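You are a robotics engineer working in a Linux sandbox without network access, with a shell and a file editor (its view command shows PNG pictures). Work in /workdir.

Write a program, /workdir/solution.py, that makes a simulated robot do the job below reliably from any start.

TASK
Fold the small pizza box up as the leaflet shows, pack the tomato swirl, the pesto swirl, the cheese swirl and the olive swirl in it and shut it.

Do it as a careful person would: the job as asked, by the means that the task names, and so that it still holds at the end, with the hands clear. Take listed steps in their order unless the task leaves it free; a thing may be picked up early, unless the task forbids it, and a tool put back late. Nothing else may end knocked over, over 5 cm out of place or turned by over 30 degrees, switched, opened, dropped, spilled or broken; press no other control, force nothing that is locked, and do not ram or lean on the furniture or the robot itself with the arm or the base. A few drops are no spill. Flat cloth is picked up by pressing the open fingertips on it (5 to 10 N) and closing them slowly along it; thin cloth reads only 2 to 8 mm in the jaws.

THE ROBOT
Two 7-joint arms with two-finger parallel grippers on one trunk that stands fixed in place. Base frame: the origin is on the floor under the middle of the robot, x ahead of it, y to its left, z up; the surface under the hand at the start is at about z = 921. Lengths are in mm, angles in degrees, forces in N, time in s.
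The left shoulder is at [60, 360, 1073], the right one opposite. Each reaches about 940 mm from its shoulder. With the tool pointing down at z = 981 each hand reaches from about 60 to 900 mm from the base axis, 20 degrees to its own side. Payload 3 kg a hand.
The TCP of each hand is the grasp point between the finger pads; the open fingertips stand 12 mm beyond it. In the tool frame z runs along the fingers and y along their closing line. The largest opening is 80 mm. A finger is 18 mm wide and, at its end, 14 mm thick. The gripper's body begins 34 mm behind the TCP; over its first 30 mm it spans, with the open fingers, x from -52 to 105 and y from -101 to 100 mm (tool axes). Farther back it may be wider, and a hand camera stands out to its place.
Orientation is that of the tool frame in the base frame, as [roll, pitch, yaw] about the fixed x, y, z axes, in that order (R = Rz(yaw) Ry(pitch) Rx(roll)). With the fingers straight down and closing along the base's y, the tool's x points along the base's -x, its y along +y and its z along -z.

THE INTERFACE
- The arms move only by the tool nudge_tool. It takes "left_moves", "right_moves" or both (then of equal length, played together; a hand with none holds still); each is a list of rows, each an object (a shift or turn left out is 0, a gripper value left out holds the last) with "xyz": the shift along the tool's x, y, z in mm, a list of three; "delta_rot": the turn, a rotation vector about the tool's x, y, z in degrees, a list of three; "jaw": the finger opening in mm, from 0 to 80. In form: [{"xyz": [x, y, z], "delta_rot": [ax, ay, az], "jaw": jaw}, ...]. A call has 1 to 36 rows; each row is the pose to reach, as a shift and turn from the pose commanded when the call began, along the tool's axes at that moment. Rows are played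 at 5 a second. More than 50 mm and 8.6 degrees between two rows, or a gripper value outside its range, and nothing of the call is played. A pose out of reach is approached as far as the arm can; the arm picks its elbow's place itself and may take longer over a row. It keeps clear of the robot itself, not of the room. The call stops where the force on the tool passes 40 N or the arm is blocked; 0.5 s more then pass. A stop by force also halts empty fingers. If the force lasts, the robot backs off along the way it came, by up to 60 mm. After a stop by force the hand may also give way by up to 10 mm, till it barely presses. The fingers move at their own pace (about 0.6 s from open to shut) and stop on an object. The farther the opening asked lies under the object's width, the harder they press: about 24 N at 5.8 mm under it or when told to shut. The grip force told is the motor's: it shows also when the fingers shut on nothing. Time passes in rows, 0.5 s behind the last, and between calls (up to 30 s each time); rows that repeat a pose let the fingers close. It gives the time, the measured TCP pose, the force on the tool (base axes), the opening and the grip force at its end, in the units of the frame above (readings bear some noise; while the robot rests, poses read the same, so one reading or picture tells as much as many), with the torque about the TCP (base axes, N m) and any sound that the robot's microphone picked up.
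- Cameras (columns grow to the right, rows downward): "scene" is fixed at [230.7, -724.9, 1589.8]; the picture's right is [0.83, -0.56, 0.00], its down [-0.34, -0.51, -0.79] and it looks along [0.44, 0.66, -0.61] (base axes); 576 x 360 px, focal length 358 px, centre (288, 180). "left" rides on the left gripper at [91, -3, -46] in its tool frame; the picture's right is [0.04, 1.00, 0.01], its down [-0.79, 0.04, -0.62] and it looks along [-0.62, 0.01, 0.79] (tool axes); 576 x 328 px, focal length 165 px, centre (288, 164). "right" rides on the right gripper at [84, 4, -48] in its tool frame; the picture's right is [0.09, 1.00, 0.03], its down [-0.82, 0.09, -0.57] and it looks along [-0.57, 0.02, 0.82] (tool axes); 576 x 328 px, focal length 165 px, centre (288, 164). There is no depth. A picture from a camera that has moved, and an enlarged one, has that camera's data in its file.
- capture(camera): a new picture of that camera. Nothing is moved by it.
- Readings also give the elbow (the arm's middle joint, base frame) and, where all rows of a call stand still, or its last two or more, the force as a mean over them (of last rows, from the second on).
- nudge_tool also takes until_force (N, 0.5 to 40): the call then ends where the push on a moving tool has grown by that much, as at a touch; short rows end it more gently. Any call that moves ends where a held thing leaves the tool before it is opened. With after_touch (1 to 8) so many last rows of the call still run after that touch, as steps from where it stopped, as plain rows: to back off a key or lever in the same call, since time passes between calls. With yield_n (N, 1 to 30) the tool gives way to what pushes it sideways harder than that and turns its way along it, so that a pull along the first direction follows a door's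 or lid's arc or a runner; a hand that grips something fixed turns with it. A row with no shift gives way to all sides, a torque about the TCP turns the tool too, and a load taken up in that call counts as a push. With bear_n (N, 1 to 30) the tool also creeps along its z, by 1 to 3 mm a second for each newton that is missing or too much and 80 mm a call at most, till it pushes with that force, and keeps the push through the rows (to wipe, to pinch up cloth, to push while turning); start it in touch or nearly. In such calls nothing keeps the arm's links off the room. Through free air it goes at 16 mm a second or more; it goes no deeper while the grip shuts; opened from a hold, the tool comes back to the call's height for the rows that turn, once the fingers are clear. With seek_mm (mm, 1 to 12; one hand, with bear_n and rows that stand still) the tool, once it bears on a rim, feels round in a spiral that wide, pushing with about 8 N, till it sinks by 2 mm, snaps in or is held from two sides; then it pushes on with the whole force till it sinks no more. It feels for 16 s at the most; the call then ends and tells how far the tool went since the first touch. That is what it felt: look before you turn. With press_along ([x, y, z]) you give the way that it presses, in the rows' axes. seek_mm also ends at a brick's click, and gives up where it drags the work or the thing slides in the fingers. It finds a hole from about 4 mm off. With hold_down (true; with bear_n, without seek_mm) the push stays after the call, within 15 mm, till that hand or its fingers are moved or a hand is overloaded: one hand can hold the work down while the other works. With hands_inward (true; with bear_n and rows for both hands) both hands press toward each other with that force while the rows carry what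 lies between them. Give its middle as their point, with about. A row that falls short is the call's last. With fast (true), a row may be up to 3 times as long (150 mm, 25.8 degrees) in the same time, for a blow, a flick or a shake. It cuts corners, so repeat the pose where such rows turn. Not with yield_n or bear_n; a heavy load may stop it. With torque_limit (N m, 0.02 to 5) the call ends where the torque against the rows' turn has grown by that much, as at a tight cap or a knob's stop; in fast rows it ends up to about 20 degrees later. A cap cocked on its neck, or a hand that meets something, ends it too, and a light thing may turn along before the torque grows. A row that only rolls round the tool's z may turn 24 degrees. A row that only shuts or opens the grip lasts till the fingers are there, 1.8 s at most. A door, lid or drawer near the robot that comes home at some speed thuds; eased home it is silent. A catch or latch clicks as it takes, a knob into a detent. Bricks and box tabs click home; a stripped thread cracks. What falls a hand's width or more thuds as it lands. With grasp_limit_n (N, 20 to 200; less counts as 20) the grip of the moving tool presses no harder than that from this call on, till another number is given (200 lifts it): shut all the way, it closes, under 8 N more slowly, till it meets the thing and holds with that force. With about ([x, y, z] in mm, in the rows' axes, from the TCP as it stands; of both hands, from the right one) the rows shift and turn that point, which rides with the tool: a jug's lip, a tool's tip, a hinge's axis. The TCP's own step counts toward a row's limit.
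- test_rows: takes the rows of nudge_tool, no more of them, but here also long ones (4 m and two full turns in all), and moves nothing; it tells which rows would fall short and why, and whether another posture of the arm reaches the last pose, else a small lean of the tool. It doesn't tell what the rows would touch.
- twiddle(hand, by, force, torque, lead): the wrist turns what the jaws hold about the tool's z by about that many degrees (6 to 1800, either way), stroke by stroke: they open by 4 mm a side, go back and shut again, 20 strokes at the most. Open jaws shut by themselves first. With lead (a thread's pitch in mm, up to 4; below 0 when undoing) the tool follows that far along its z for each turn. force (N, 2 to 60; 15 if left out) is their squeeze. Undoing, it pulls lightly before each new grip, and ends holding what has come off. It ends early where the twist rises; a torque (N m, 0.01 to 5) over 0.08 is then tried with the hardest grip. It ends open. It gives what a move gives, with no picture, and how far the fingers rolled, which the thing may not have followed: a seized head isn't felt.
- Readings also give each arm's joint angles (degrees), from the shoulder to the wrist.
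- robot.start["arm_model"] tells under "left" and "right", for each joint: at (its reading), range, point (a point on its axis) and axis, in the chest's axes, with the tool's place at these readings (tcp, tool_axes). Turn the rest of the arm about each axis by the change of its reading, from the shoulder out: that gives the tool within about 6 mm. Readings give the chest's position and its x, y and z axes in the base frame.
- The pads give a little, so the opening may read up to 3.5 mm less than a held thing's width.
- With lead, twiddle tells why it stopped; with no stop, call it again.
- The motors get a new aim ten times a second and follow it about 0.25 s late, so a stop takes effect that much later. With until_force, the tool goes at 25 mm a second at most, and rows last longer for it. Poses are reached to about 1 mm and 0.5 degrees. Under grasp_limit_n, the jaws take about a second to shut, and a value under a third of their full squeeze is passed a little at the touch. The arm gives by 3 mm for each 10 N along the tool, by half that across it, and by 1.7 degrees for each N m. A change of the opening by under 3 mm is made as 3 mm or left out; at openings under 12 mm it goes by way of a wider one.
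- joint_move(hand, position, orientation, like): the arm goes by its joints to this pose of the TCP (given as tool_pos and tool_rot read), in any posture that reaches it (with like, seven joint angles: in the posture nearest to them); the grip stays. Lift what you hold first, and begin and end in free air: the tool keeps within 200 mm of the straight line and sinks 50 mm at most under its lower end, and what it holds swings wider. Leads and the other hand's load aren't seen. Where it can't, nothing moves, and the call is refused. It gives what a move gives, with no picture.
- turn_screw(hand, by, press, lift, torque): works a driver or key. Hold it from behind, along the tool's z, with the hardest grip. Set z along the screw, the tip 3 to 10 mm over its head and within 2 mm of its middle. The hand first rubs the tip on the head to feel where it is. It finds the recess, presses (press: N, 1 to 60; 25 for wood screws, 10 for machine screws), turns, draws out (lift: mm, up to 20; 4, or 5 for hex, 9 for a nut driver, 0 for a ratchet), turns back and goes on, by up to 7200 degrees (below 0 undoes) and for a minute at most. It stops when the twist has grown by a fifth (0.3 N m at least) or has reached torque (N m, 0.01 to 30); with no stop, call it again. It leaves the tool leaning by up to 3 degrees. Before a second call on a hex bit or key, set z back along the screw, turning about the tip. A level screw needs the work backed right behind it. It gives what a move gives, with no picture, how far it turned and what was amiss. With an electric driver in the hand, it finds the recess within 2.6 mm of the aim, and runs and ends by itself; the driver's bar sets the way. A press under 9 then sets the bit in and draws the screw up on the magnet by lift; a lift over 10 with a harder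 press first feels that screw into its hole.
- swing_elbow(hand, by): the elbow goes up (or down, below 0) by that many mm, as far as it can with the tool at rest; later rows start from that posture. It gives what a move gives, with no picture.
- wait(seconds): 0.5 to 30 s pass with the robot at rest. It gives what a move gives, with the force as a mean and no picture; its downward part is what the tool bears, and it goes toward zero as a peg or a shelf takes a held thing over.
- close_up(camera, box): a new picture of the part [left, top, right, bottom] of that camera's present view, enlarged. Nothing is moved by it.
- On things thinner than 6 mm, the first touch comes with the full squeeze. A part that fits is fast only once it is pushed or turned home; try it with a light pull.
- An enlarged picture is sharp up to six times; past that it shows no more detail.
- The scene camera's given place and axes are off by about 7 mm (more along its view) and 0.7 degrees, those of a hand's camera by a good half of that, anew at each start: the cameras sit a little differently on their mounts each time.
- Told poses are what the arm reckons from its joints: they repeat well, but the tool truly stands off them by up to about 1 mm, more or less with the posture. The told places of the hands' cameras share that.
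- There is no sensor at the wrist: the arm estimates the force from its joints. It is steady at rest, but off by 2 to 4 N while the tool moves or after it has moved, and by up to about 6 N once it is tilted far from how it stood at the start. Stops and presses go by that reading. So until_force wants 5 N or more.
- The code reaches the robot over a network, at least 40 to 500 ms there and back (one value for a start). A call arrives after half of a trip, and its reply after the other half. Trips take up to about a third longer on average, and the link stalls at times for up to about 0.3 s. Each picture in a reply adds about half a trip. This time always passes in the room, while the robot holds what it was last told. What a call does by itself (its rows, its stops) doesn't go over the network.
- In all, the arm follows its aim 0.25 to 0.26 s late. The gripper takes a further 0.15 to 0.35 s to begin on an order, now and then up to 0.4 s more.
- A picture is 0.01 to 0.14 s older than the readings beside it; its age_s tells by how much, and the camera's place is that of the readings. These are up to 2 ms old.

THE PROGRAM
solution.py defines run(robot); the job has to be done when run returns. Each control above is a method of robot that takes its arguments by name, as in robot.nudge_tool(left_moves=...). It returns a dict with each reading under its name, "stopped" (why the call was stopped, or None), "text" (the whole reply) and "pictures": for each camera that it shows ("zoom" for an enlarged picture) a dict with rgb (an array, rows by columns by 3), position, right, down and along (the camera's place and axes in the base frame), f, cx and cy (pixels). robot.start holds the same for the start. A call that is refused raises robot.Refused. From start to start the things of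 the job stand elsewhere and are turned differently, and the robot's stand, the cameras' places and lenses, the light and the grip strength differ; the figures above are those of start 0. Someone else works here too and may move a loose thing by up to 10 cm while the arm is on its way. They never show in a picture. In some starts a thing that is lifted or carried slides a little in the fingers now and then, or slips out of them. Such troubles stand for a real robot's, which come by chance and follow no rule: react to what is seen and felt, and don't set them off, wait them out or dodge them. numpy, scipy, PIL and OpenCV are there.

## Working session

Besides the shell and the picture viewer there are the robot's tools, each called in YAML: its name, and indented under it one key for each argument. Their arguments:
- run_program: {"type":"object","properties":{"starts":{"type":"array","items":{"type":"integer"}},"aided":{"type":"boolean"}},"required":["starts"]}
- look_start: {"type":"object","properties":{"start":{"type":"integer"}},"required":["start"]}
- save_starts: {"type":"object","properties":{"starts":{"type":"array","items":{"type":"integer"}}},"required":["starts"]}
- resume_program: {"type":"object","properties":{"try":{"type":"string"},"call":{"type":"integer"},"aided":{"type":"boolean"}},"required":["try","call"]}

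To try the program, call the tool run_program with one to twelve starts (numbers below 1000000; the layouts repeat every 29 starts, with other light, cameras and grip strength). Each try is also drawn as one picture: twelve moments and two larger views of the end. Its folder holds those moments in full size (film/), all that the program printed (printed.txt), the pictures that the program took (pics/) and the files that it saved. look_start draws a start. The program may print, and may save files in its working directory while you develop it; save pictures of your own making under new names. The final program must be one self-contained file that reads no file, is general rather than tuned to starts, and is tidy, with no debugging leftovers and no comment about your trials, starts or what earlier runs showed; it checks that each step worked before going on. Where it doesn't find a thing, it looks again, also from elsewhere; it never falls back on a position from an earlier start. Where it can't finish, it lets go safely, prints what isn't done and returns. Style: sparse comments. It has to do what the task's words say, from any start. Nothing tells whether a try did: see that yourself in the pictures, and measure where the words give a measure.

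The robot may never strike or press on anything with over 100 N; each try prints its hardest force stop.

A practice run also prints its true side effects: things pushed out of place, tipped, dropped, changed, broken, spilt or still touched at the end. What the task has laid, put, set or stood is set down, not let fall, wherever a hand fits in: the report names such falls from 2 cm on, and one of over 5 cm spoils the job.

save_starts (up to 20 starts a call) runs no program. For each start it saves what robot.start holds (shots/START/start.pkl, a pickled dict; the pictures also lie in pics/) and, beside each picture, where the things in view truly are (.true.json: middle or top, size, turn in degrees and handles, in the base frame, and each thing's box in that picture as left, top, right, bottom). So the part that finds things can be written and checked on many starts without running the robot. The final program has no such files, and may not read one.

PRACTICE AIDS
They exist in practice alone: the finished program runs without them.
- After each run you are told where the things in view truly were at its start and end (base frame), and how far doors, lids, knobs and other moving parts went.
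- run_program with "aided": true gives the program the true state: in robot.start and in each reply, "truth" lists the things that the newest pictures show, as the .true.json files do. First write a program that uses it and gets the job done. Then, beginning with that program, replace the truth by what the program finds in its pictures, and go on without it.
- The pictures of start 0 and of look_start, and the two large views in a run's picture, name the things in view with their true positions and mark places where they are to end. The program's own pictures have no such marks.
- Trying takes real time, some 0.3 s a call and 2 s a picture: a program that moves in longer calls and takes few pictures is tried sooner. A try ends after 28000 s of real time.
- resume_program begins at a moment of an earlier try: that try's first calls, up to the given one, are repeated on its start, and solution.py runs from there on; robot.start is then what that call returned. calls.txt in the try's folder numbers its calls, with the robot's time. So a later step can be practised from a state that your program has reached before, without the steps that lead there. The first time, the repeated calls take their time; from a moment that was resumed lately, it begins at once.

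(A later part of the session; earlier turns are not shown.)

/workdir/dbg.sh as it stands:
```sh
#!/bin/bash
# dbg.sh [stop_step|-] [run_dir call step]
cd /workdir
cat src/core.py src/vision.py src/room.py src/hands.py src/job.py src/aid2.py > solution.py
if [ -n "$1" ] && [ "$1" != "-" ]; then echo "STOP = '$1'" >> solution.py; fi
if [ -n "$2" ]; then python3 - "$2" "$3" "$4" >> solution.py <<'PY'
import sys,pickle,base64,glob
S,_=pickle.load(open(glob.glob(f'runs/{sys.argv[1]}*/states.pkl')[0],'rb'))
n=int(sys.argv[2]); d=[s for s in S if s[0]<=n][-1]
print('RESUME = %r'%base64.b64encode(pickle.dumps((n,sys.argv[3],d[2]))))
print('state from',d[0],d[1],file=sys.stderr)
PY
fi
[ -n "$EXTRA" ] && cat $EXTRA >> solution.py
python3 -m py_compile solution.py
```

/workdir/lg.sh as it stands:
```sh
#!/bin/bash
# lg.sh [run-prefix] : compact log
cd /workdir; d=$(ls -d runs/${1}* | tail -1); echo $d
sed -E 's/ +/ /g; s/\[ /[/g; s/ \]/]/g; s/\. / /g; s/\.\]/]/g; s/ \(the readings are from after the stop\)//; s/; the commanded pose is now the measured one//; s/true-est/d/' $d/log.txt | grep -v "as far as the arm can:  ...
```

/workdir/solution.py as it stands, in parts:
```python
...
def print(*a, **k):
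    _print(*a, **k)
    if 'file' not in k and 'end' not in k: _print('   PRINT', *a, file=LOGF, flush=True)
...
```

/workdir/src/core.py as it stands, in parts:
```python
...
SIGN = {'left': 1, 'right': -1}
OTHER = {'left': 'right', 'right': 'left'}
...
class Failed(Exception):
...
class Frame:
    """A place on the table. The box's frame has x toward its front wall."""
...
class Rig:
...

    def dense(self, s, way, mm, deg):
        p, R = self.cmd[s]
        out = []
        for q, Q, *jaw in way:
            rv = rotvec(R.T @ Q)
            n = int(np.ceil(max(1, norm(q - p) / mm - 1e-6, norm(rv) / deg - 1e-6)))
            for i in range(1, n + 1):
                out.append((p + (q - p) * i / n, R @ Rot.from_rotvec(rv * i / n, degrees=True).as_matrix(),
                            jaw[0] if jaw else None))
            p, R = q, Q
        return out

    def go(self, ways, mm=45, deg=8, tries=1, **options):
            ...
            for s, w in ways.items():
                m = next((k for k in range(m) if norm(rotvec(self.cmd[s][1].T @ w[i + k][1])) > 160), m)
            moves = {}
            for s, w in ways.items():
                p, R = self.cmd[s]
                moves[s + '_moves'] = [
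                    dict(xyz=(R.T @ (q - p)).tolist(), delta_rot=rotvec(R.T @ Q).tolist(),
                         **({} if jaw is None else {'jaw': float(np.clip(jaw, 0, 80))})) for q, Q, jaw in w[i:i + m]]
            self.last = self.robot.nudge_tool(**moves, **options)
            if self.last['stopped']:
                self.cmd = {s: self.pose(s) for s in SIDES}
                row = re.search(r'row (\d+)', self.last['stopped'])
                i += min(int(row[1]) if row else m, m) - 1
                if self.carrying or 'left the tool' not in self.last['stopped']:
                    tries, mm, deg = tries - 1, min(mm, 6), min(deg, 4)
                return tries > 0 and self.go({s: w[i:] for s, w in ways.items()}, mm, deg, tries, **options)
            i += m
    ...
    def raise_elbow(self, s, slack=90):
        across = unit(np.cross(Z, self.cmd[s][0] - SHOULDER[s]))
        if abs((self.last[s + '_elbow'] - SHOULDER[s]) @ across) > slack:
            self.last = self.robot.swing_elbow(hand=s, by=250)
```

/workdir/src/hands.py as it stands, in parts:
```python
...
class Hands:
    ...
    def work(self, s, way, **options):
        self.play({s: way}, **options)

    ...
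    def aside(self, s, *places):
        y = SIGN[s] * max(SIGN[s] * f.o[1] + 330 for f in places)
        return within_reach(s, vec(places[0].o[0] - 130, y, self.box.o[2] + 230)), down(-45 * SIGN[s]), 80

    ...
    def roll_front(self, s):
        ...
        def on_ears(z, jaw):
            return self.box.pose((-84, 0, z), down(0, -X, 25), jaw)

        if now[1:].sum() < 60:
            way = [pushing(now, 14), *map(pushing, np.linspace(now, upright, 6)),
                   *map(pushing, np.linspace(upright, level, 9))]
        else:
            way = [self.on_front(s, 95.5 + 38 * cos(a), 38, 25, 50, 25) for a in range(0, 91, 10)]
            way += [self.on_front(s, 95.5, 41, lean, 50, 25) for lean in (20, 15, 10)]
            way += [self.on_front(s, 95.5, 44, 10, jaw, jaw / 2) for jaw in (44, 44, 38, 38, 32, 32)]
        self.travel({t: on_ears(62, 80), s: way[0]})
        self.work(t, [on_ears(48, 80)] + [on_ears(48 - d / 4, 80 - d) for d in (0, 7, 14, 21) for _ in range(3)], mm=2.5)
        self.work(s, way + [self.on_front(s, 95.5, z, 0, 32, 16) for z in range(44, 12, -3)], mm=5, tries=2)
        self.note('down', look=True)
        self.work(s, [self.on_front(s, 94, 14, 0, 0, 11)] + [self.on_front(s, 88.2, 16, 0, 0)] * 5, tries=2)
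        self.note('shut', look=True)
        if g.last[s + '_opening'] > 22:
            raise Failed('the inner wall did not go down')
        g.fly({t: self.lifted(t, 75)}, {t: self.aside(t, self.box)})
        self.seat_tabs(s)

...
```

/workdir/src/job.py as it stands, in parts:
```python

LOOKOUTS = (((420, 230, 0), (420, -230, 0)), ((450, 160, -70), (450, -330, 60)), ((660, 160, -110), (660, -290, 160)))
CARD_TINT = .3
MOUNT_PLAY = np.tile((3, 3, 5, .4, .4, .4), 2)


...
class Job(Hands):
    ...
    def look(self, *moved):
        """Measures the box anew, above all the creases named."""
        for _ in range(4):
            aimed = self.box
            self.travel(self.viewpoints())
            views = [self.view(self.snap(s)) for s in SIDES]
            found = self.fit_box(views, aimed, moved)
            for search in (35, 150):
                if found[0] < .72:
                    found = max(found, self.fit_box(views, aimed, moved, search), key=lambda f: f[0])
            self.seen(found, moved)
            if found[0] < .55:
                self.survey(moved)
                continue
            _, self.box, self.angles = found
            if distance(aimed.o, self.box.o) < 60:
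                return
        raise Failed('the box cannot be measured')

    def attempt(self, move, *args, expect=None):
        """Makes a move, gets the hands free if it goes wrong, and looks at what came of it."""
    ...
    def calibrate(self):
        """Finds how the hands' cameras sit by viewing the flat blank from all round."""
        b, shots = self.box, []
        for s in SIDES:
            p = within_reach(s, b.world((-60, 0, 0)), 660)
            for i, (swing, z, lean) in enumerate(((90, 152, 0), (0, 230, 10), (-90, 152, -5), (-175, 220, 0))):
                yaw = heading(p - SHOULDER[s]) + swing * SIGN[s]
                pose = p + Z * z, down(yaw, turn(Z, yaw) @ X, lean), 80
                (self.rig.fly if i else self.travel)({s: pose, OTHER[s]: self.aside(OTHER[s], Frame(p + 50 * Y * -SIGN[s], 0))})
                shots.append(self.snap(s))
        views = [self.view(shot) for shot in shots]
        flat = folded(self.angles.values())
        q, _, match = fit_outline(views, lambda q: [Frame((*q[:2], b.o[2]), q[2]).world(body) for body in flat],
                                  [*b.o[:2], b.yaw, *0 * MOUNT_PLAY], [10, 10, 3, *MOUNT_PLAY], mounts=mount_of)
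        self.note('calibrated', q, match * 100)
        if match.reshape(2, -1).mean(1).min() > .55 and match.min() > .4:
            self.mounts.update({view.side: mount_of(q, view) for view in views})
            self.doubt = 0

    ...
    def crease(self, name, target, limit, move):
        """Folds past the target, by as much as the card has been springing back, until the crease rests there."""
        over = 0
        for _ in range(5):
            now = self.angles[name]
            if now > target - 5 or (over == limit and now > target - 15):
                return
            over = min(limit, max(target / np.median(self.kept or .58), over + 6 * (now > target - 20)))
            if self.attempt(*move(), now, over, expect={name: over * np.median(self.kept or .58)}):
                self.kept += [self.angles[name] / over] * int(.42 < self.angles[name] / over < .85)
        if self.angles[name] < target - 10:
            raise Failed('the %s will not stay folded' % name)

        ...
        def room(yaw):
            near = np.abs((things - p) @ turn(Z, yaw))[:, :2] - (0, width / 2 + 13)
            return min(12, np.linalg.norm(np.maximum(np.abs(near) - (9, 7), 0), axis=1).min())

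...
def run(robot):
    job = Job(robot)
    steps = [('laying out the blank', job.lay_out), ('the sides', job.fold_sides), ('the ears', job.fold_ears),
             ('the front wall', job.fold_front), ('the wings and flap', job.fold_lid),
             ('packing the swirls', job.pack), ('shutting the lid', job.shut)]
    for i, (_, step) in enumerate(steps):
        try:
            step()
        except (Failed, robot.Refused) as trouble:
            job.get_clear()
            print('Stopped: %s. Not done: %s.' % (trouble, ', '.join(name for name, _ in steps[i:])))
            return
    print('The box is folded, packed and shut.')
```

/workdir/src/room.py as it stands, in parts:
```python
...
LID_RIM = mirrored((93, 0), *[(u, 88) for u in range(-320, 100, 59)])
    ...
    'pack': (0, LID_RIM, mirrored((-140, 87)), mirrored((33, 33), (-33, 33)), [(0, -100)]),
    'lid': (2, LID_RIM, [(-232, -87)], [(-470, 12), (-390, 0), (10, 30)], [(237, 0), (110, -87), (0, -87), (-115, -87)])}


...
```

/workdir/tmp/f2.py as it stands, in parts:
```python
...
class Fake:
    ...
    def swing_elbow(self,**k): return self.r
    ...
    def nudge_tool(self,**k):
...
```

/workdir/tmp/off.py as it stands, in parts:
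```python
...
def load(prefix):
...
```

```bash
cd /workdir && ./lg.sh 108; for r in runs/099* runs/102*; do echo ${r:5} $(sed -n '/==== fold_sides/,$p' $r/log.txt | grep -E " bite| top " | head -2 | sed -E 's/ +/ /g; s/\[ /[/g; s/\. / /g; s/\.\]/]/g; s/^[0-9]+ [0-9]+//; s/\| r .*j0.0//; s/\| true.*//'); done
```

```text
runs/108_start3055
76 146 left 5 -0.7 (4.2, 3, -3) [6.5 -0.9] 3 | 9 [7.2 -1] 8
81 153 left 5 -0.7 (4.2, 3, -3) [8 -0.7] 4 | 12 [7.4 0] 11
86 161 left 5 -0.7 (4.2, 3, -3) [7 -1] 4 | 20 [9 0.3] 19
99 171 left 5 -0.7 (4.2, 3, -3) [6.3 -0.5] 4 | 6 [8.4 -0.1] 6 | 9 [7.8 -0.1] 9 | 12 [7.3 0.1] 12 | 16 [6.5 -0.4] 15 | 20 [7.1 -0.5] 19
105 179 SEEN 0.87 [469.2 -44.4 926.6] -31.2 d [-0.5 -0.8 -0.6] 0.1
099_start3019 bite | l [-0.9 111.1 15.4] F [-2 10 1] j50.6 top | l [-0.7 98.7 74.4] F [-3 10 3] j50.8
099_start3021 bite | l [-0.7 111.2 15.7] F [-1 10 1] j50.8 top | l [-0.4 98.8 75.1] F [-0 11 3] j50.8
099_start3022 bite | l [-0.4 110.6 15.7] F [1 8 -2] j51.1 top | l [-0.3 98.3 75 ] F [-0 9 1] j51.0
099_start3023 bite | l [-0.6 111.3 15.1] F [-0 13 -1] j51.2 top | l [-0.7 99 75 ] F [2 11 1] j51.2
099_start3025 bite | l [-0.8 110.7 15.1] F [-1 9 -1] j51.3 top | l [-0.7 98.7 74.4] F [1 11 1] j51.5
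099_start3028 bite | l [0 110.5 16.3] F [-1 10 -3] j51.0 top | l [-0.1 98.4 74.8] F [-3 8 -1] j50.9
099_start3030 bite | l [-0.8 110.8 15.3] F [-1 6 -2] j51.4 top | l [-0.6 94.3 73.8] F [-1 -1 -1] j50.0
099_start3034 bite | l [-0.3 110.8 16.1] F [1 8 -2] j51.1 top | l [-0.2 98.2 74.9] F [2 9 1] j51.5
099_start3035 bite | l [-0.2 110.9 15.2] F [1 7 -1] j51.8 top | l [-0.5 98.9 74.3] F [3 8 2] j51.4
099_start3036 bite | l [-0.2 111.2 15.5] F [0 7 -0] j51.3 top | l [-0.3 98.8 74.8] F [-1 8 0] j51.3
099_start3040 bite | l [-0.5 111.6 14.9] F [-1 9 -2] j51.5 top | l [-0.2 99.2 74.4] F [-1 11 1] j51.7
099_start3042 bite | l [-0.8 110.8 15.5] F [2 7 -2] j50.9 top | l [-1.1 98.3 74.9] F [0 8 1] j51.0
102_start3045
102_start3046 bite | l [-0.8 111.3 16 ] F [2 9 -1] j51.2 top | l [-0.6 99 75.1] F [-2 10 -0] j51.2
102_start3047 bite | l [-0 110.1 15.2] F [-0 8 -2] j51.4 top | l [-0.1 98 74.2] F [-0 9 1] j51.6
102_start3049 bite | l [-0.4 110.8 15.5] F [-2 11 1] j51.3 top | l [-0.4 98.3 75 ] F [-1 10 3] j51.3
102_start3053 bite | l [-0.5 110.9 15.2] F [-1 8 -2] j50.7 top | l [-0.2 98.8 74.3] F [0 8 1] j50.7
102_start3055 bite | l [-0.5 110.6 15.2] F [-1 8 -0] j51.1 top | l [-0.8 94.2 74.1] F [1 1 -1] j49.9
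102_start3056 bite | l [-0.6 111.2 15.4] F [-0 10 -0] j50.5 top | l [-0.5 99 74.1] F [-1 11 1] j50.8
102_start3058 bite | l [-0.3 111.2 15.5] F [-1 9 -2] j50.8 top | l [-0.6 99 74.9] F [-0 9 1] j50.8
102_start3060 bite | l [-0.6 111.6 15.8] F [3 10 1] j51.5 top | l [-0.4 98.8 75.4] F [3 10 3] j51.8
102_start3061 bite | l [-0.5 111.1 15.3] F [0 7 0] j51.8 top | l [-0.6 99.1 74.1] F [1 8 2] j52.0
102_start3062 bite | l [-0.6 109.7 16.1] F [3 7 -1] j51.1 top | l [-0.3 94 73.9] F [1 0 -0] j49.9
102_start3067 bite | l [0.2 111 15.1] F [1 8 -2] j50.8 top | l [-0.3 98.7 74.1] F [-1 9 0] j51.0
```

```bash
cd /workdir && grep -l REFUSED runs/09*/log.txt runs/10*/log.txt; python3 - <<'E'
import glob,pickle,collections
C=collections.defaultdict(collections.Counter); starts=set()
for f in glob.glob('runs/*/states.pkl'):
    try: S,sh=pickle.load(open(f,'rb'))
    except: continue
    if not sh or sh[0][0]>12: continue
    T={}
    for s in sh[:7]: T.update(s[3])
    starts.add(f.split('start')[1])
    for k in ('lid','left side','front wall','lid flap','small pizza box'):
        if k in T: C[k][tuple(T[k].get('size',()))]+=1
print(len(starts),dict(C))
E
python3 - <<'E'
p='/workdir/src/job.py'; s=open(p).read()
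s=s.replace("""        for _ in range(4):
            if self.angles['flap'] < 11:
                self.attempt(self.tilt_tray, 'left', expect={'flap': 18})
        if self.angles['flap'] < 11:
""","""        for enough in (15, 9, 7, 6, 5):
            if self.angles['flap'] < enough:
                self.attempt(self.tilt_tray, 'left', expect={'flap': 18})
        if self.angles['flap'] < 5:
""")
s=s.replace("if self.angles[name] < target - 10:","if self.angles[name] < target - 20:")
s=s.replace("""                (self.rig.fly if i else self.travel)({s: pose, OTHER[s]: self.aside(OTHER[s], Frame(p + 50 * Y * -SIGN[s], 0))})
""","""                move = self.rig.fly if i else self.travel
                move({s: pose, OTHER[s]: self.aside(OTHER[s], Frame(p - 50 * Y * SIGN[s], 0))})
""")
s=s.replace("except (Failed, robot.Refused) as trouble:","except Exception as trouble:")
s=s.replace("""LOOKOUTS = (((420, 230, 0), (420, -230, 0)), ((450, 160, -70), (450, -330, 60)), ((660, 160, -110), (660, -290, 160)))
""","""LOOKOUTS = (((420, 230, 0), (420, -230, 0)),
            ((450, 160, -70), (450, -330, 60)),
            ((660, 160, -110), (660, -290, 160)))
""")
open(p,'w').write(s)
p='/workdir/src/core.py'; s=open(p).read()
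s='"""Folds the small pizza box, packs the four swirls in it and shuts it. Lengths in mm, angles in degrees."""\n'+s
s=s.replace("""    def dense(self, s, way""","""    def order(self, control, **arguments):
        try:
            self.last = control(**arguments)
        except self.robot.Refused as refusal:
            raise Failed(str(refusal)) from None

    def dense(self, s, way""")
s=s.replace("self.last = self.robot.nudge_tool(**moves, **options)","self.order(self.robot.nudge_tool, **moves, **options)")
s=s.replace("self.last = self.robot.swing_elbow(hand=s, by=250)","self.order(self.robot.swing_elbow, hand=s, by=250)")
open(p,'w').write(s)
p='/workdir/src/room.py'; s=open(p).read()
s=s.replace("""    'lid': (2, LID_RIM, [(-232, -87)], [(-470, 12), (-390, 0), (10, 30)], [(237, 0), (110, -87), (0, -87), (-115, -87)])}""","""    'lid': (2, LID_RIM, [(-232, -87)], [(-470, 12), (-390, 0), (10, 30)],
            [(237, 0), (110, -87), (0, -87), (-115, -87)])}""")
open(p,'w').write(s)
p='/workdir/src/hands.py'; s=open(p).read()
s=s.replace("""        self.work(t, [on_ears(48, 80)] + [on_ears(48 - d / 4, 80 - d) for d in (0, 7, 14, 21) for _ in range(3)], mm=2.5)
""","""        closing = [on_ears(48 - d / 4, 80 - d) for d in (0, 7, 14, 21) for _ in range(3)]
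        self.work(t, [on_ears(48, 80)] + closing, mm=2.5)
""")
open(p,'w').write(s)
E
cat > final.sh <<'E'
#!/bin/bash
# final build: no debug hooks
cd /workdir
cat src/core.py src/vision.py src/room.py src/hands.py src/job.py | grep -vE '^\s*self\.(note|seen)\(' > solution.py
python3 -m py_compile solution.py
E
chmod +x final.sh; ./final.sh; awk 'length>120{print FILENAME": "FNR}' solution.py; python3 -m pyflakes solution.py 2>&1 | head; grep -nE "note|seen\(" solution.py; wc -l solution.py; echo "LOOKS = False" > tmp/nolook.py; EXTRA=tmp/nolook.py ./dbg.sh -; python3 -c "
print({n%29:n for n in range(3103,3132)})"
```

```text
52 {'lid': Counter({(): 55}), 'left side': Counter({(): 52}), 'front wall': Counter({(): 47}), 'small pizza box': Counter({(173.0, 183.0, 3.0): 57}), 'lid flap': Counter({(): 38})}
python3.13: No module named pyflakes
402:def mean_seen(views, image, P, least=1):
426:    dark = [mean_seen(views, lambda v: v.light < .68, P + Z * h, 2) for h in (25, 45, 65)]
465:    orange = mean_seen(views, lambda v: np.clip((v.tint - .39) / .12, 0, 1), P).astype(np.float32)
1122:            tint = np.median(mean_seen([v for v in views if v.side == camera], lambda v: v.tint, floor))
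1399 solution.py
{0: 3103, 1: 3104, 2: 3105, 3: 3106, 4: 3107, 5: 3108, 6: 3109, 7: 3110, 8: 3111, 9: 3112, 10: 3113, 11: 3114, 12: 3115, 13: 3116, 14: 3117, 15: 3118, 16: 3119, 17: 3120, 18: 3121, 19: 3122, 20: 3123, 21: 3124, 22: 3125, 23: 3126, 24: 3127, 25: 3128, 26: 3129, 27: 3130, 28: 3131}
```

run_program:
  starts: [3124,3126,3128,3130,3131,3103,3123,3122,3125,3120,3107,3119]
  aided: false

```text
start 3124: the program ran to its end; ended at 1249 s after 493 calls; force stops 0; side effects: none; picture: runs/109_start3124/film.png
truly, at the start (base frame, mm): small pizza box middle [759.0, -283.0, 936.0], turned 41.0 degrees; tomato swirl middle [754.0, 270.0, 958.0], turned -111.0 degrees; small pizza box inside top [758.0, -282.0, 938.0], turned 41.0 degrees; pesto swirl middle [726.0, 177.0, 958.0], turned 59.0 degrees; cheese swirl middle [647.0, 214.0, 958.0], turned 7.0 degrees; olive swirl middle [675.0, 350.0, 958.0], turned 34.0 degrees; small pizza box left lid wing middle [529.0, -175.0, 936.0], turned to 0.0 degrees (shut 90.0, open 0.0); small pizza box lid middle [608.0, -111.0, 936.0], turned to 0.0 degrees (shut 90.0, open 0.0); small pizza box left back ear middle [598.0, -269.0, 936.0], turned to 0.0 degrees (shut 90.0, open 0.0); small pizza box lid flap middle [538.0, -30.0, 936.0], turned to 0.0 degrees (shut 90.0, open 0.0); small pizza box back wall middle [682.0, -195.0, 936.0], turned to -0.0 degrees (shut 90.0, open 0.0); small serving board middle [706.0, 264.0, 941.0], turned 158.0 degrees; small pizza box right lid wing middle [683.0, -41.0, 936.0], turned to 0.0 degrees (shut 90.0, open 0.0); small pizza box right back ear middle [767.0, -122.0, 936.0], turned to 0.0 degrees (shut 90.0, open 0.0); small pizza box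 left side middle [675.0, -357.0, 936.0], turned to 0.0 degrees (shut 90.0, open 0.0); small pizza box right side middle [843.0, -210.0, 936.0], turned to 0.0 degrees (shut 90.0, open 0.0)
truly, at the end (base frame, mm): small pizza box lid middle [558.0, -178.0, 988.0], turned to 91.8 degrees (shut 90.0, open 0.0); small pizza box left lid wing middle [504.0, -237.0, 968.0], turned to 95.5 degrees (shut 90.0, open 0.0); small pizza box right lid wing middle [618.0, -124.0, 968.0], turned to 94.0 degrees (shut 90.0, open 0.0); small pizza box left side middle [501.0, -244.0, 962.0], turned to 89.2 degrees (shut 90.0, open 0.0); small pizza box right side middle [624.0, -122.0, 962.0], turned to 89.2 degrees (shut 90.0, open 0.0); small pizza box back wall middle [498.0, -118.0, 962.0], turned to 87.8 degrees (shut 90.0, open 0.0); small pizza box wall top middle [625.0, -246.0, 987.0], turned to 89.8 degrees (shut 90.0, open 0.0); small pizza box inner wall middle [623.0, -243.0, 962.0], turned to 89.4 degrees (shut 90.0, open 0.0); small pizza box front wall middle [628.0, -248.0, 962.0], turned to 89.4 degrees (shut 90.0, open 0.0); pop-up socket tower middle [649.0, -542.0, 999.0], slid to 160.0 (shut 0.0, open -6.0)
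truly, parts that move: small pizza box left lid wing turns from 90 (shut) to 0 (open) degrees: 0 at the start, 0 to 162.4 on the way, 95.5 at the end; small pizza box lid turns from 90 (shut) to 0 (open) degrees: 0 at the start, -2.5 to 91.8 on the way, 91.8 at the end; small pizza box left back ear turns from 90 (shut) to 0 (open) degrees: 0 at the start, -7.9 to 166.3 on the way, 92.4 at the end; small pizza box lid flap turns from 90 (shut) to 0 (open) degrees: 0 at the start, -0.1 to 119.9 on the way, 87.9 at the end; small pizza box back wall turns from 90 (shut) to 0 (open) degrees: -0 at the start, -0 to 90.7 on the way, 87.8 at the end; small pizza box right lid wing turns from 90 (shut) to 0 (open) degrees: 0 at the start, 0 to 159.8 on the way, 94 at the end; small pizza box right back ear turns from 90 (shut) to 0 (open) degrees: 0 at the start, -5.8 to 167.6 on the way, 92.4 at the end; small pizza box left side turns from 90 (shut) to 0 (open) degrees: 0 at the start, -0.1 to 138.4 on the way, 89.2 at the end
lay_out 0 0; fold_sides 72 179; fold_ears 137 348; fold_front 185 506; fold_lid 220 614; pack 323 887; shut 449 1124; The box is folded, packed and shut.

start 3126: the program ran to its end; ended at 986 s after 447 calls; force stops 0; side effects: none; picture: runs/109_start3126/film.png
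truly, at the start (base frame, mm): small pizza box middle [641.0, -226.0, 918.0], turned 49.0 degrees; tomato swirl middle [736.0, 172.0, 942.0], turned 3.0 degrees; small pizza box inside top [640.0, -225.0, 919.0], turned 49.0 degrees; pesto swirl middle [793.0, 211.0, 942.0], turned 20.0 degrees; cheese swirl middle [676.0, 274.0, 942.0], turned 24.0 degrees; olive swirl middle [752.0, 317.0, 942.0], turned -91.0 degrees; small pizza box back wall middle [552.0, -150.0, 918.0], turned to -0.0 degrees (shut 90.0, open 0.0); small serving board middle [736.0, 238.0, 923.0], turned 32.0 degrees; small pizza box left back ear middle [480.0, -236.0, 918.0], turned to 0.0 degrees (shut 90.0, open 0.0); small pizza box right back ear middle [625.0, -65.0, 918.0], turned to 0.0 degrees (shut 90.0, open 0.0); small pizza box left side middle [568.0, -312.0, 918.0], turned to 0.0 degrees (shut 90.0, open 0.0); small pizza box right side middle [714.0, -141.0, 918.0], turned to 0.0 degrees (shut 90.0, open 0.0); small pizza box lid middle [467.0, -77.0, 918.0], turned to 0.0 degrees (shut 90.0, open 0.0); small pizza box front wall middle [730.0, -303.0, 918.0], turned to -0.0 degrees (shut 90.0, open 0.0); small pizza box left lid wing middle [398.0, -153.0, 918.0], turned to 0.0 degrees (shut 90.0, open 0.0); small pizza box right lid wing middle [531.0, 2.0, 918.0], turned to 0.0 degrees (shut 90.0, open 0.0)
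truly, at the end (base frame, mm): small pizza box middle [622.0, -122.0, 918.0], turned 51.0 degrees; small pizza box lid middle [617.0, -118.0, 970.0], turned to 91.6 degrees (shut 90.0, open 0.0); small pizza box left lid wing middle [570.0, -182.0, 950.0], turned to 96.8 degrees (shut 90.0, open 0.0); small pizza box right lid wing middle [670.0, -58.0, 950.0], turned to 96.2 degrees (shut 90.0, open 0.0); small pizza box left side middle [568.0, -190.0, 944.0], turned to 89.2 degrees (shut 90.0, open 0.0); small pizza box right side middle [677.0, -55.0, 944.0], turned to 89.3 degrees (shut 90.0, open 0.0); small pizza box wall top middle [691.0, -178.0, 969.0], turned to 90.2 degrees (shut 90.0, open 0.0); small pizza box back wall middle [550.0, -64.0, 944.0], turned to 87.9 degrees (shut 90.0, open 0.0); small pizza box inner wall middle [688.0, -176.0, 944.0], turned to 89.0 degrees (shut 90.0, open 0.0); small pizza box front wall middle [694.0, -180.0, 944.0], turned to 89.4 degrees (shut 90.0, open 0.0); small serving board middle [736.0, 238.0, 923.0], turned 32.0 degrees; box leaflet middle [998.0, 182.0, 1049.0], turned -86.0 degrees
truly, parts that move: small pizza box back wall turns from 90 (shut) to 0 (open) degrees: -0 at the start, -0.1 to 90.7 on the way, 87.9 at the end; small pizza box left back ear turns from 90 (shut) to 0 (open) degrees: 0 at the start, -6.1 to 166.2 on the way, 93 at the end; small pizza box right back ear turns from 90 (shut) to 0 (open) degrees: 0 at the start, -5.9 to 169.6 on the way, 93 at the end; small pizza box left side turns from 90 (shut) to 0 (open) degrees: 0 at the start, 0 to 137.5 on the way, 89.2 at the end; small pizza box right side turns from 90 (shut) to 0 (open) degrees: 0 at the start, 0 to 137.5 on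 the way, 89.3 at the end; small pizza box lid turns from 90 (shut) to 0 (open) degrees: 0 at the start, -2.4 to 91.6 on the way, 91.6 at the end; small pizza box front wall turns from 90 (shut) to 0 (open) degrees: -0 at the start, -0 to 90.5 on the way, 89.4 at the end; small pizza box left lid wing turns from 90 (shut) to 0 (open) degrees: 0 at the start, 0 to 165.1 on the way, 96.8 at the end
lay_out 0 0; fold_sides 65 135; fold_ears 129 279; fold_front 176 415; fold_lid 207 496; pack 308 729; shut 404 880; The box is folded, packed and shut.

start 3128: the program ran to its end; ended at 1122 s after 468 calls; force stops 0; side effects: none; picture: runs/109_start3128/film.png
truly, at the start (base frame, mm): small pizza box middle [739.0, -242.0, 924.0], turned 27.0 degrees; tomato swirl middle [695.0, 357.0, 946.0], turned -85.0 degrees; small pizza box inside top [738.0, -241.0, 926.0], turned 27.0 degrees; pesto swirl middle [738.0, 211.0, 946.0], turned -116.0 degrees; cheese swirl middle [652.0, 277.0, 946.0], turned 93.0 degrees; olive swirl middle [787.0, 326.0, 946.0], turned 65.0 degrees; small pizza box left back ear middle [586.0, -190.0, 924.0], turned to 0.0 degrees (shut 90.0, open 0.0); small pizza box left side middle [639.0, -294.0, 924.0], turned to 0.0 degrees (shut 90.0, open 0.0); small pizza box back wall middle [686.0, -138.0, 924.0], turned to -0.0 degrees (shut 90.0, open 0.0); small pizza box left lid wing middle [542.0, -82.0, 924.0], turned to 0.0 degrees (shut 90.0, open 0.0); small serving board middle [720.0, 280.0, 929.0], turned -110.0 degrees; small pizza box lid middle [634.0, -39.0, 924.0], turned to 0.0 degrees (shut 90.0, open 0.0); small pizza box left front ear middle [693.0, -398.0, 924.0], turned to -0.0 degrees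 (shut 90.0, open 0.0); small pizza box lid flap middle [585.0, 57.0, 924.0], turned to 0.0 degrees (shut 90.0, open 0.0); small pizza box right back ear middle [785.0, -87.0, 924.0], turned to 0.0 degrees (shut 90.0, open 0.0); small pizza box front wall middle [793.0, -347.0, 924.0], turned to -0.0 degrees (shut 90.0, open 0.0)
truly, at the end (base frame, mm): small pizza box lid middle [616.0, -115.0, 976.0], turned to 91.7 degrees (shut 90.0, open 0.0); small pizza box right lid wing middle [668.0, -54.0, 956.0], turned to 97.0 degrees (shut 90.0, open 0.0); small pizza box left lid wing middle [570.0, -180.0, 956.0], turned to 95.8 degrees (shut 90.0, open 0.0); small pizza box right side middle [675.0, -50.0, 950.0], turned to 89.2 degrees (shut 90.0, open 0.0); small pizza box left side middle [568.0, -187.0, 950.0], turned to 89.2 degrees (shut 90.0, open 0.0); small pizza box wall top middle [692.0, -173.0, 975.0], turned to 90.2 degrees (shut 90.0, open 0.0); small pizza box back wall middle [549.0, -62.0, 950.0], turned to 87.9 degrees (shut 90.0, open 0.0); small pizza box inner wall middle [689.0, -171.0, 950.0], turned to 89.0 degrees (shut 90.0, open 0.0); small pizza box front wall middle [694.0, -175.0, 950.0], turned to 89.4 degrees (shut 90.0, open 0.0); small serving board middle [720.0, 280.0, 929.0], turned -110.0 degrees; pop-up socket tower middle [772.0, -489.0, 987.0], slid to 160.0 (shut 0.0, open -6.0)
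truly, parts that move: small pizza box left back ear turns from 90 (shut) to 0 (open) degrees: 0 at the start, -8.7 to 167.4 on the way, 92.9 at the end; small pizza box left side turns from 90 (shut) to 0 (open) degrees: 0 at the start, 0 to 138.8 on the way, 89.2 at the end; small pizza box back wall turns from 90 (shut) to 0 (open) degrees: -0 at the start, -0.1 to 90.7 on the way, 87.9 at the end; small pizza box left lid wing turns from 90 (shut) to 0 (open) degrees: 0 at the start, 0 to 163.2 on the way, 95.8 at the end; small pizza box lid turns from 90 (shut) to 0 (open) degrees: 0 at the start, -2.6 to 91.7 on the way, 91.7 at the end; small pizza box left front ear turns from 90 (shut) to 0 (open) degrees: -0 at the start, -8.7 to 146.4 on the way, 89.6 at the end; small pizza box lid flap turns from 90 (shut) to 0 (open) degrees: 0 at the start, 0 to 120.8 on the way, 88 at the end; small pizza box right back ear turns from 90 (shut) to 0 (open) degrees: 0 at the start, -4.9 to 171.1 on the way, 93 at the end
lay_out 0 0; fold_sides 73 165; fold_ears 137 321; fold_front 196 503; fold_lid 227 588; pack 329 839; shut 425 1008; The box is folded, packed and shut.

start 3130: the program ran to its end; ended at 1029 s after 474 calls; force stops 1, the hardest at 40 N; side effects: none; picture: runs/109_start3130/film.png
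truly, at the start (base frame, mm): small pizza box middle [618.0, -231.0, 929.0], turned 122.0 degrees; tomato swirl middle [730.0, 324.0, 952.0], turned 113.0 degrees; small pizza box inside top [616.0, -232.0, 931.0], turned 122.0 degrees; pesto swirl middle [589.0, 272.0, 952.0], turned -59.0 degrees; cheese swirl middle [666.0, 367.0, 952.0], turned 115.0 degrees; olive swirl middle [675.0, 228.0, 952.0], turned 25.0 degrees; small pizza box front wall middle [717.0, -169.0, 929.0], turned to -0.0 degrees (shut 90.0, open 0.0); small pizza box wall top middle [742.0, -154.0, 929.0], turned to -0.0 degrees (shut 90.0, open 0.0); small pizza box right front ear middle [659.0, -74.0, 929.0], turned to -0.0 degrees (shut 90.0, open 0.0); small pizza box right side middle [559.0, -135.0, 929.0], turned to 0.0 degrees (shut 90.0, open 0.0); small pizza box inner wall middle [766.0, -139.0, 929.0], turned to -0.0 degrees (shut 90.0, open 0.0); small pizza box left front ear middle [776.0, -265.0, 929.0], turned to -0.0 degrees (shut 90.0, open 0.0); small pizza box left side middle [676.0, -326.0, 929.0], turned to 0.0 degrees (shut 90.0, open 0.0); small pizza box back wall middle [518.0, -292.0, 929.0], turned to -0.0 degrees (shut 90.0, open 0.0); small pizza box right back ear middle [459.0, -196.0, 929.0], turned to 0.0 degrees (shut 90.0, open 0.0); small pizza box left back ear middle [577.0, -387.0, 929.0], turned to 0.0 degrees (shut 90.0, open 0.0)
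truly, at the end (base frame, mm): small pizza box lid middle [557.0, -178.0, 981.0], turned to 91.6 degrees (shut 90.0, open 0.0); small pizza box right lid wing middle [617.0, -123.0, 961.0], turned to 94.6 degrees (shut 90.0, open 0.0); small pizza box left lid wing middle [503.0, -237.0, 961.0], turned to 95.9 degrees (shut 90.0, open 0.0); small pizza box right side middle [624.0, -121.0, 955.0], turned to 89.2 degrees (shut 90.0, open 0.0); small pizza box left side middle [500.0, -244.0, 955.0], turned to 89.4 degrees (shut 90.0, open 0.0); small pizza box wall top middle [624.0, -245.0, 980.0], turned to 90.0 degrees (shut 90.0, open 0.0); small pizza box back wall middle [497.0, -117.0, 955.0], turned to 88.1 degrees (shut 90.0, open 0.0); small pizza box inner wall middle [622.0, -242.0, 955.0], turned to 89.2 degrees (shut 90.0, open 0.0); small pizza box front wall middle [627.0, -247.0, 955.0], turned to 89.4 degrees (shut 90.0, open 0.0); pop-up socket tower middle [652.0, -535.0, 992.0], slid to 160.0 (shut 0.0, open -6.0)
truly, parts that move: small pizza box front wall turns from 90 (shut) to 0 (open) degrees: -0 at the start, -0 to 90.5 on the way, 89.4 at the end; small pizza box wall top turns from 90 (shut) to 0 (open) degrees: -0 at the start, -0.2 to 90.1 on the way, 90 at the end; small pizza box right front ear turns from 90 (shut) to 0 (open) degrees: -0 at the start, -5.5 to 155.9 on the way, 89.6 at the end; small pizza box right side turns from 90 (shut) to 0 (open) degrees: 0 at the start, -0.2 to 137.2 on the way, 89.2 at the end; small pizza box inner wall turns from 90 (shut) to 0 (open) degrees: -0 at the start, -0 to 111.1 on the way, 89.2 at the end; small pizza box left front ear turns from 90 (shut) to 0 (open) degrees: -0 at the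 start, -7.6 to 148.4 on the way, 89.6 at the end; small pizza box left side turns from 90 (shut) to 0 (open) degrees: 0 at the start, 0 to 138.3 on the way, 89.4 at the end; small pizza box back wall turns from 90 (shut) to 0 (open) degrees: -0 at the start, -0 to 90.7 on the way, 88.1 at the end
lay_out 0 0; fold_sides 74 152; fold_ears 138 294; fold_front 186 431; fold_lid 221 527; pack 325 766; shut 430 921; The box is folded, packed and shut.

start 3131: the program ran to its end; ended at 1050 s after 466 calls; force stops 0; side effects: none; picture: runs/109_start3131/film.png
truly, at the start (base frame, mm): small pizza box middle [542.0, -102.0, 923.0], turned 106.0 degrees; tomato swirl middle [732.0, 317.0, 947.0], turned -141.0 degrees; small pizza box inside top [541.0, -103.0, 925.0], turned 106.0 degrees; pesto swirl middle [725.0, 231.0, 947.0], turned 147.0 degrees; cheese swirl middle [652.0, 239.0, 947.0], turned -136.0 degrees; olive swirl middle [651.0, 321.0, 947.0], turned 45.0 degrees; small pizza box back wall middle [430.0, -136.0, 923.0], turned to -0.0 degrees (shut 90.0, open 0.0); small pizza box right back ear middle [399.0, -28.0, 923.0], turned to 0.0 degrees (shut 90.0, open 0.0); small pizza box left back ear middle [462.0, -243.0, 923.0], turned to 0.0 degrees (shut 90.0, open 0.0); small pizza box right side middle [511.0, 5.0, 923.0], turned to 0.0 degrees (shut 90.0, open 0.0); small pizza box left side middle [574.0, -210.0, 923.0], turned to -0.0 degrees (shut 90.0, open 0.0); small pizza box lid middle [322.0, -167.0, 923.0], turned to -0.0 degrees (shut 90.0, open 0.0); small pizza box right lid wing middle [290.0, -70.0, 923.0], turned to 0.0 degrees (shut 90.0, open 0.0); small pizza box front wall middle [655.0, -69.0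, 923.0], turned to -0.0 degrees (shut 90.0, open 0.0); small pizza box left lid wing middle [348.0, -266.0, 923.0], turned to 0.0 degrees (shut 90.0, open 0.0); small pizza box right front ear middle [624.0, 38.0, 923.0], turned to -0.0 degrees (shut 90.0, open 0.0)
truly, at the end (base frame, mm): small pizza box lid middle [587.0, -149.0, 976.0], turned to 91.5 degrees (shut 90.0, open 0.0); small pizza box right lid wing middle [643.0, -92.0, 956.0], turned to 95.7 degrees (shut 90.0, open 0.0); small pizza box left lid wing middle [535.0, -211.0, 956.0], turned to 94.9 degrees (shut 90.0, open 0.0); small pizza box right side middle [650.0, -90.0, 949.0], turned to 89.2 degrees (shut 90.0, open 0.0); small pizza box left side middle [533.0, -218.0, 949.0], turned to 89.2 degrees (shut 90.0, open 0.0); small pizza box wall top middle [657.0, -213.0, 975.0], turned to 90.1 degrees (shut 90.0, open 0.0); small pizza box back wall middle [523.0, -91.0, 949.0], turned to 87.7 degrees (shut 90.0, open 0.0); small pizza box inner wall middle [654.0, -211.0, 949.0], turned to 89.1 degrees (shut 90.0, open 0.0); small pizza box front wall middle [660.0, -216.0, 949.0], turned to 89.4 degrees (shut 90.0, open 0.0); pop-up socket tower middle [712.0, -498.0, 986.0], slid to 160.0 (shut 0.0, open -6.0)
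truly, parts that move: small pizza box back wall turns from 90 (shut) to 0 (open) degrees: -0 at the start, -0 to 90.7 on the way, 87.7 at the end; small pizza box right back ear turns from 90 (shut) to 0 (open) degrees: 0 at the start, -4.6 to 166.6 on the way, 91.7 at the end; small pizza box left back ear turns from 90 (shut) to 0 (open) degrees: 0 at the start, -6.3 to 168.3 on the way, 91.6 at the end; small pizza box right side turns from 90 (shut) to 0 (open) degrees: 0 at the start, 0 to 136.8 on the way, 89.2 at the end; small pizza box left side turns from 90 (shut) to 0 (open) degrees: -0 at the start, -0 to 137.7 on the way, 89.2 at the end; small pizza box lid turns from 90 (shut) to 0 (open) degrees: -0 at the start, -2.6 to 91.5 on the way, 91.5 at the end; small pizza box right lid wing turns from 90 (shut) to 0 (open) degrees: 0 at the start, 0 to 163.1 on the way, 95.7 at the end; small pizza box front wall turns from 90 (shut) to 0 (open) degrees: -0 at the start, -0 to 90.5 on the way, 89.4 at the end
lay_out 0 0; fold_sides 66 139; fold_ears 130 290; fold_front 177 430; fold_lid 208 513; pack 320 772; shut 417 930; The box is folded, packed and shut.

start 3103: the program ran to its end; ended at 1063 s after 479 calls; force stops 1, the hardest at 40 N; side effects: none; picture: runs/109_start3103/film.png
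truly, at the start (base frame, mm): small pizza box middle [673.0, -105.0, 923.0], turned 148.0 degrees; tomato swirl middle [665.0, 279.0, 945.0], turned -73.0 degrees; small pizza box inside top [672.0, -107.0, 924.0], turned 148.0 degrees; pesto swirl middle [760.0, 356.0, 945.0], turned 73.0 degrees; cheese swirl middle [762.0, 291.0, 945.0], turned -5.0 degrees; olive swirl middle [696.0, 372.0, 945.0], turned -161.0 degrees; small pizza box right side middle [578.0, -45.0, 923.0], turned to 0.0 degrees (shut 90.0, open 0.0); small pizza box right back ear middle [516.0, -144.0, 923.0], turned to 0.0 degrees (shut 90.0, open 0.0); small pizza box right front ear middle [641.0, 54.0, 923.0], turned to -0.0 degrees (shut 90.0, open 0.0); small pizza box back wall middle [611.0, -204.0, 923.0], turned to -0.0 degrees (shut 90.0, open 0.0); small pizza box right lid wing middle [463.0, -248.0, 923.0], turned to 0.0 degrees (shut 90.0, open 0.0); small pizza box front wall middle [736.0, -6.0, 923.0], turned to -0.0 degrees (shut 90.0, open 0.0); small serving board middle [731.0, 327.0, 927.0], turned 72.0 degrees; small pizza box wall top middle [751.0, 18.0, 923.0], turned to -0.0 degrees (shut 90.0, open 0.0); small pizza box lid middle [551.0, -299.0, 923.0], turned to 0.0 degrees (shut 90.0, open 0.0); small pizza box inner wall middle [766.0, 43.0, 923.0], turned to -0.0 degrees (shut 90.0, open 0.0)
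truly, at the end (base frame, mm): small pizza box lid middle [604.0, -127.0, 974.0], turned to 91.7 degrees (shut 90.0, open 0.0); small pizza box left lid wing middle [554.0, -191.0, 955.0], turned to 95.1 degrees (shut 90.0, open 0.0); small pizza box right lid wing middle [658.0, -69.0, 955.0], turned to 96.0 degrees (shut 90.0, open 0.0); small pizza box left side middle [553.0, -198.0, 948.0], turned to 89.2 degrees (shut 90.0, open 0.0); small pizza box right side middle [665.0, -66.0, 948.0], turned to 89.2 degrees (shut 90.0, open 0.0); small pizza box wall top middle [676.0, -189.0, 974.0], turned to 90.4 degrees (shut 90.0, open 0.0); small pizza box back wall middle [538.0, -72.0, 948.0], turned to 87.8 degrees (shut 90.0, open 0.0); small pizza box inner wall middle [674.0, -187.0, 949.0], turned to 88.8 degrees (shut 90.0, open 0.0); small pizza box front wall middle [679.0, -191.0, 948.0], turned to 89.4 degrees (shut 90.0, open 0.0); pop-up socket tower middle [714.0, -516.0, 985.0], slid to 160.0 (shut 0.0, open -6.0)
truly, parts that move: small pizza box right side turns from 90 (shut) to 0 (open) degrees: 0 at the start, -0.1 to 136.7 on the way, 89.2 at the end; small pizza box right back ear turns from 90 (shut) to 0 (open) degrees: 0 at the start, -4.5 to 170.1 on the way, 92.3 at the end; small pizza box right front ear turns from 90 (shut) to 0 (open) degrees: -0 at the start, -4.5 to 149.8 on the way, 89.6 at the end; small pizza box back wall turns from 90 (shut) to 0 (open) degrees: -0 at the start, -0.1 to 90.7 on the way, 87.8 at the end; small pizza box right lid wing turns from 90 (shut) to 0 (open) degrees: 0 at the start, 0 to 163.8 on the way, 96 at the end; small pizza box front wall turns from 90 (shut) to 0 (open) degrees: -0 at the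 start, -0 to 90.5 on the way, 89.4 at the end; small pizza box wall top turns from 90 (shut) to 0 (open) degrees: -0 at the start, -0 to 98.3 on the way, 90.4 at the end; small pizza box lid turns from 90 (shut) to 0 (open) degrees: 0 at the start, -2.6 to 91.7 on the way, 91.7 at the end
lay_out 0 0; fold_sides 76 154; A move failed: a hand was stopped
fold_ears 149 314; fold_front 207 491; fold_lid 237 569; pack 339 804; shut 436 958; The box is folded, packed and shut.

start 3123: the program ran to its end; ended at 1122 s after 514 calls; force stops 0; side effects: bm yoke tipped; bm yoke on the floor; picture: runs/109_start3123/film.png
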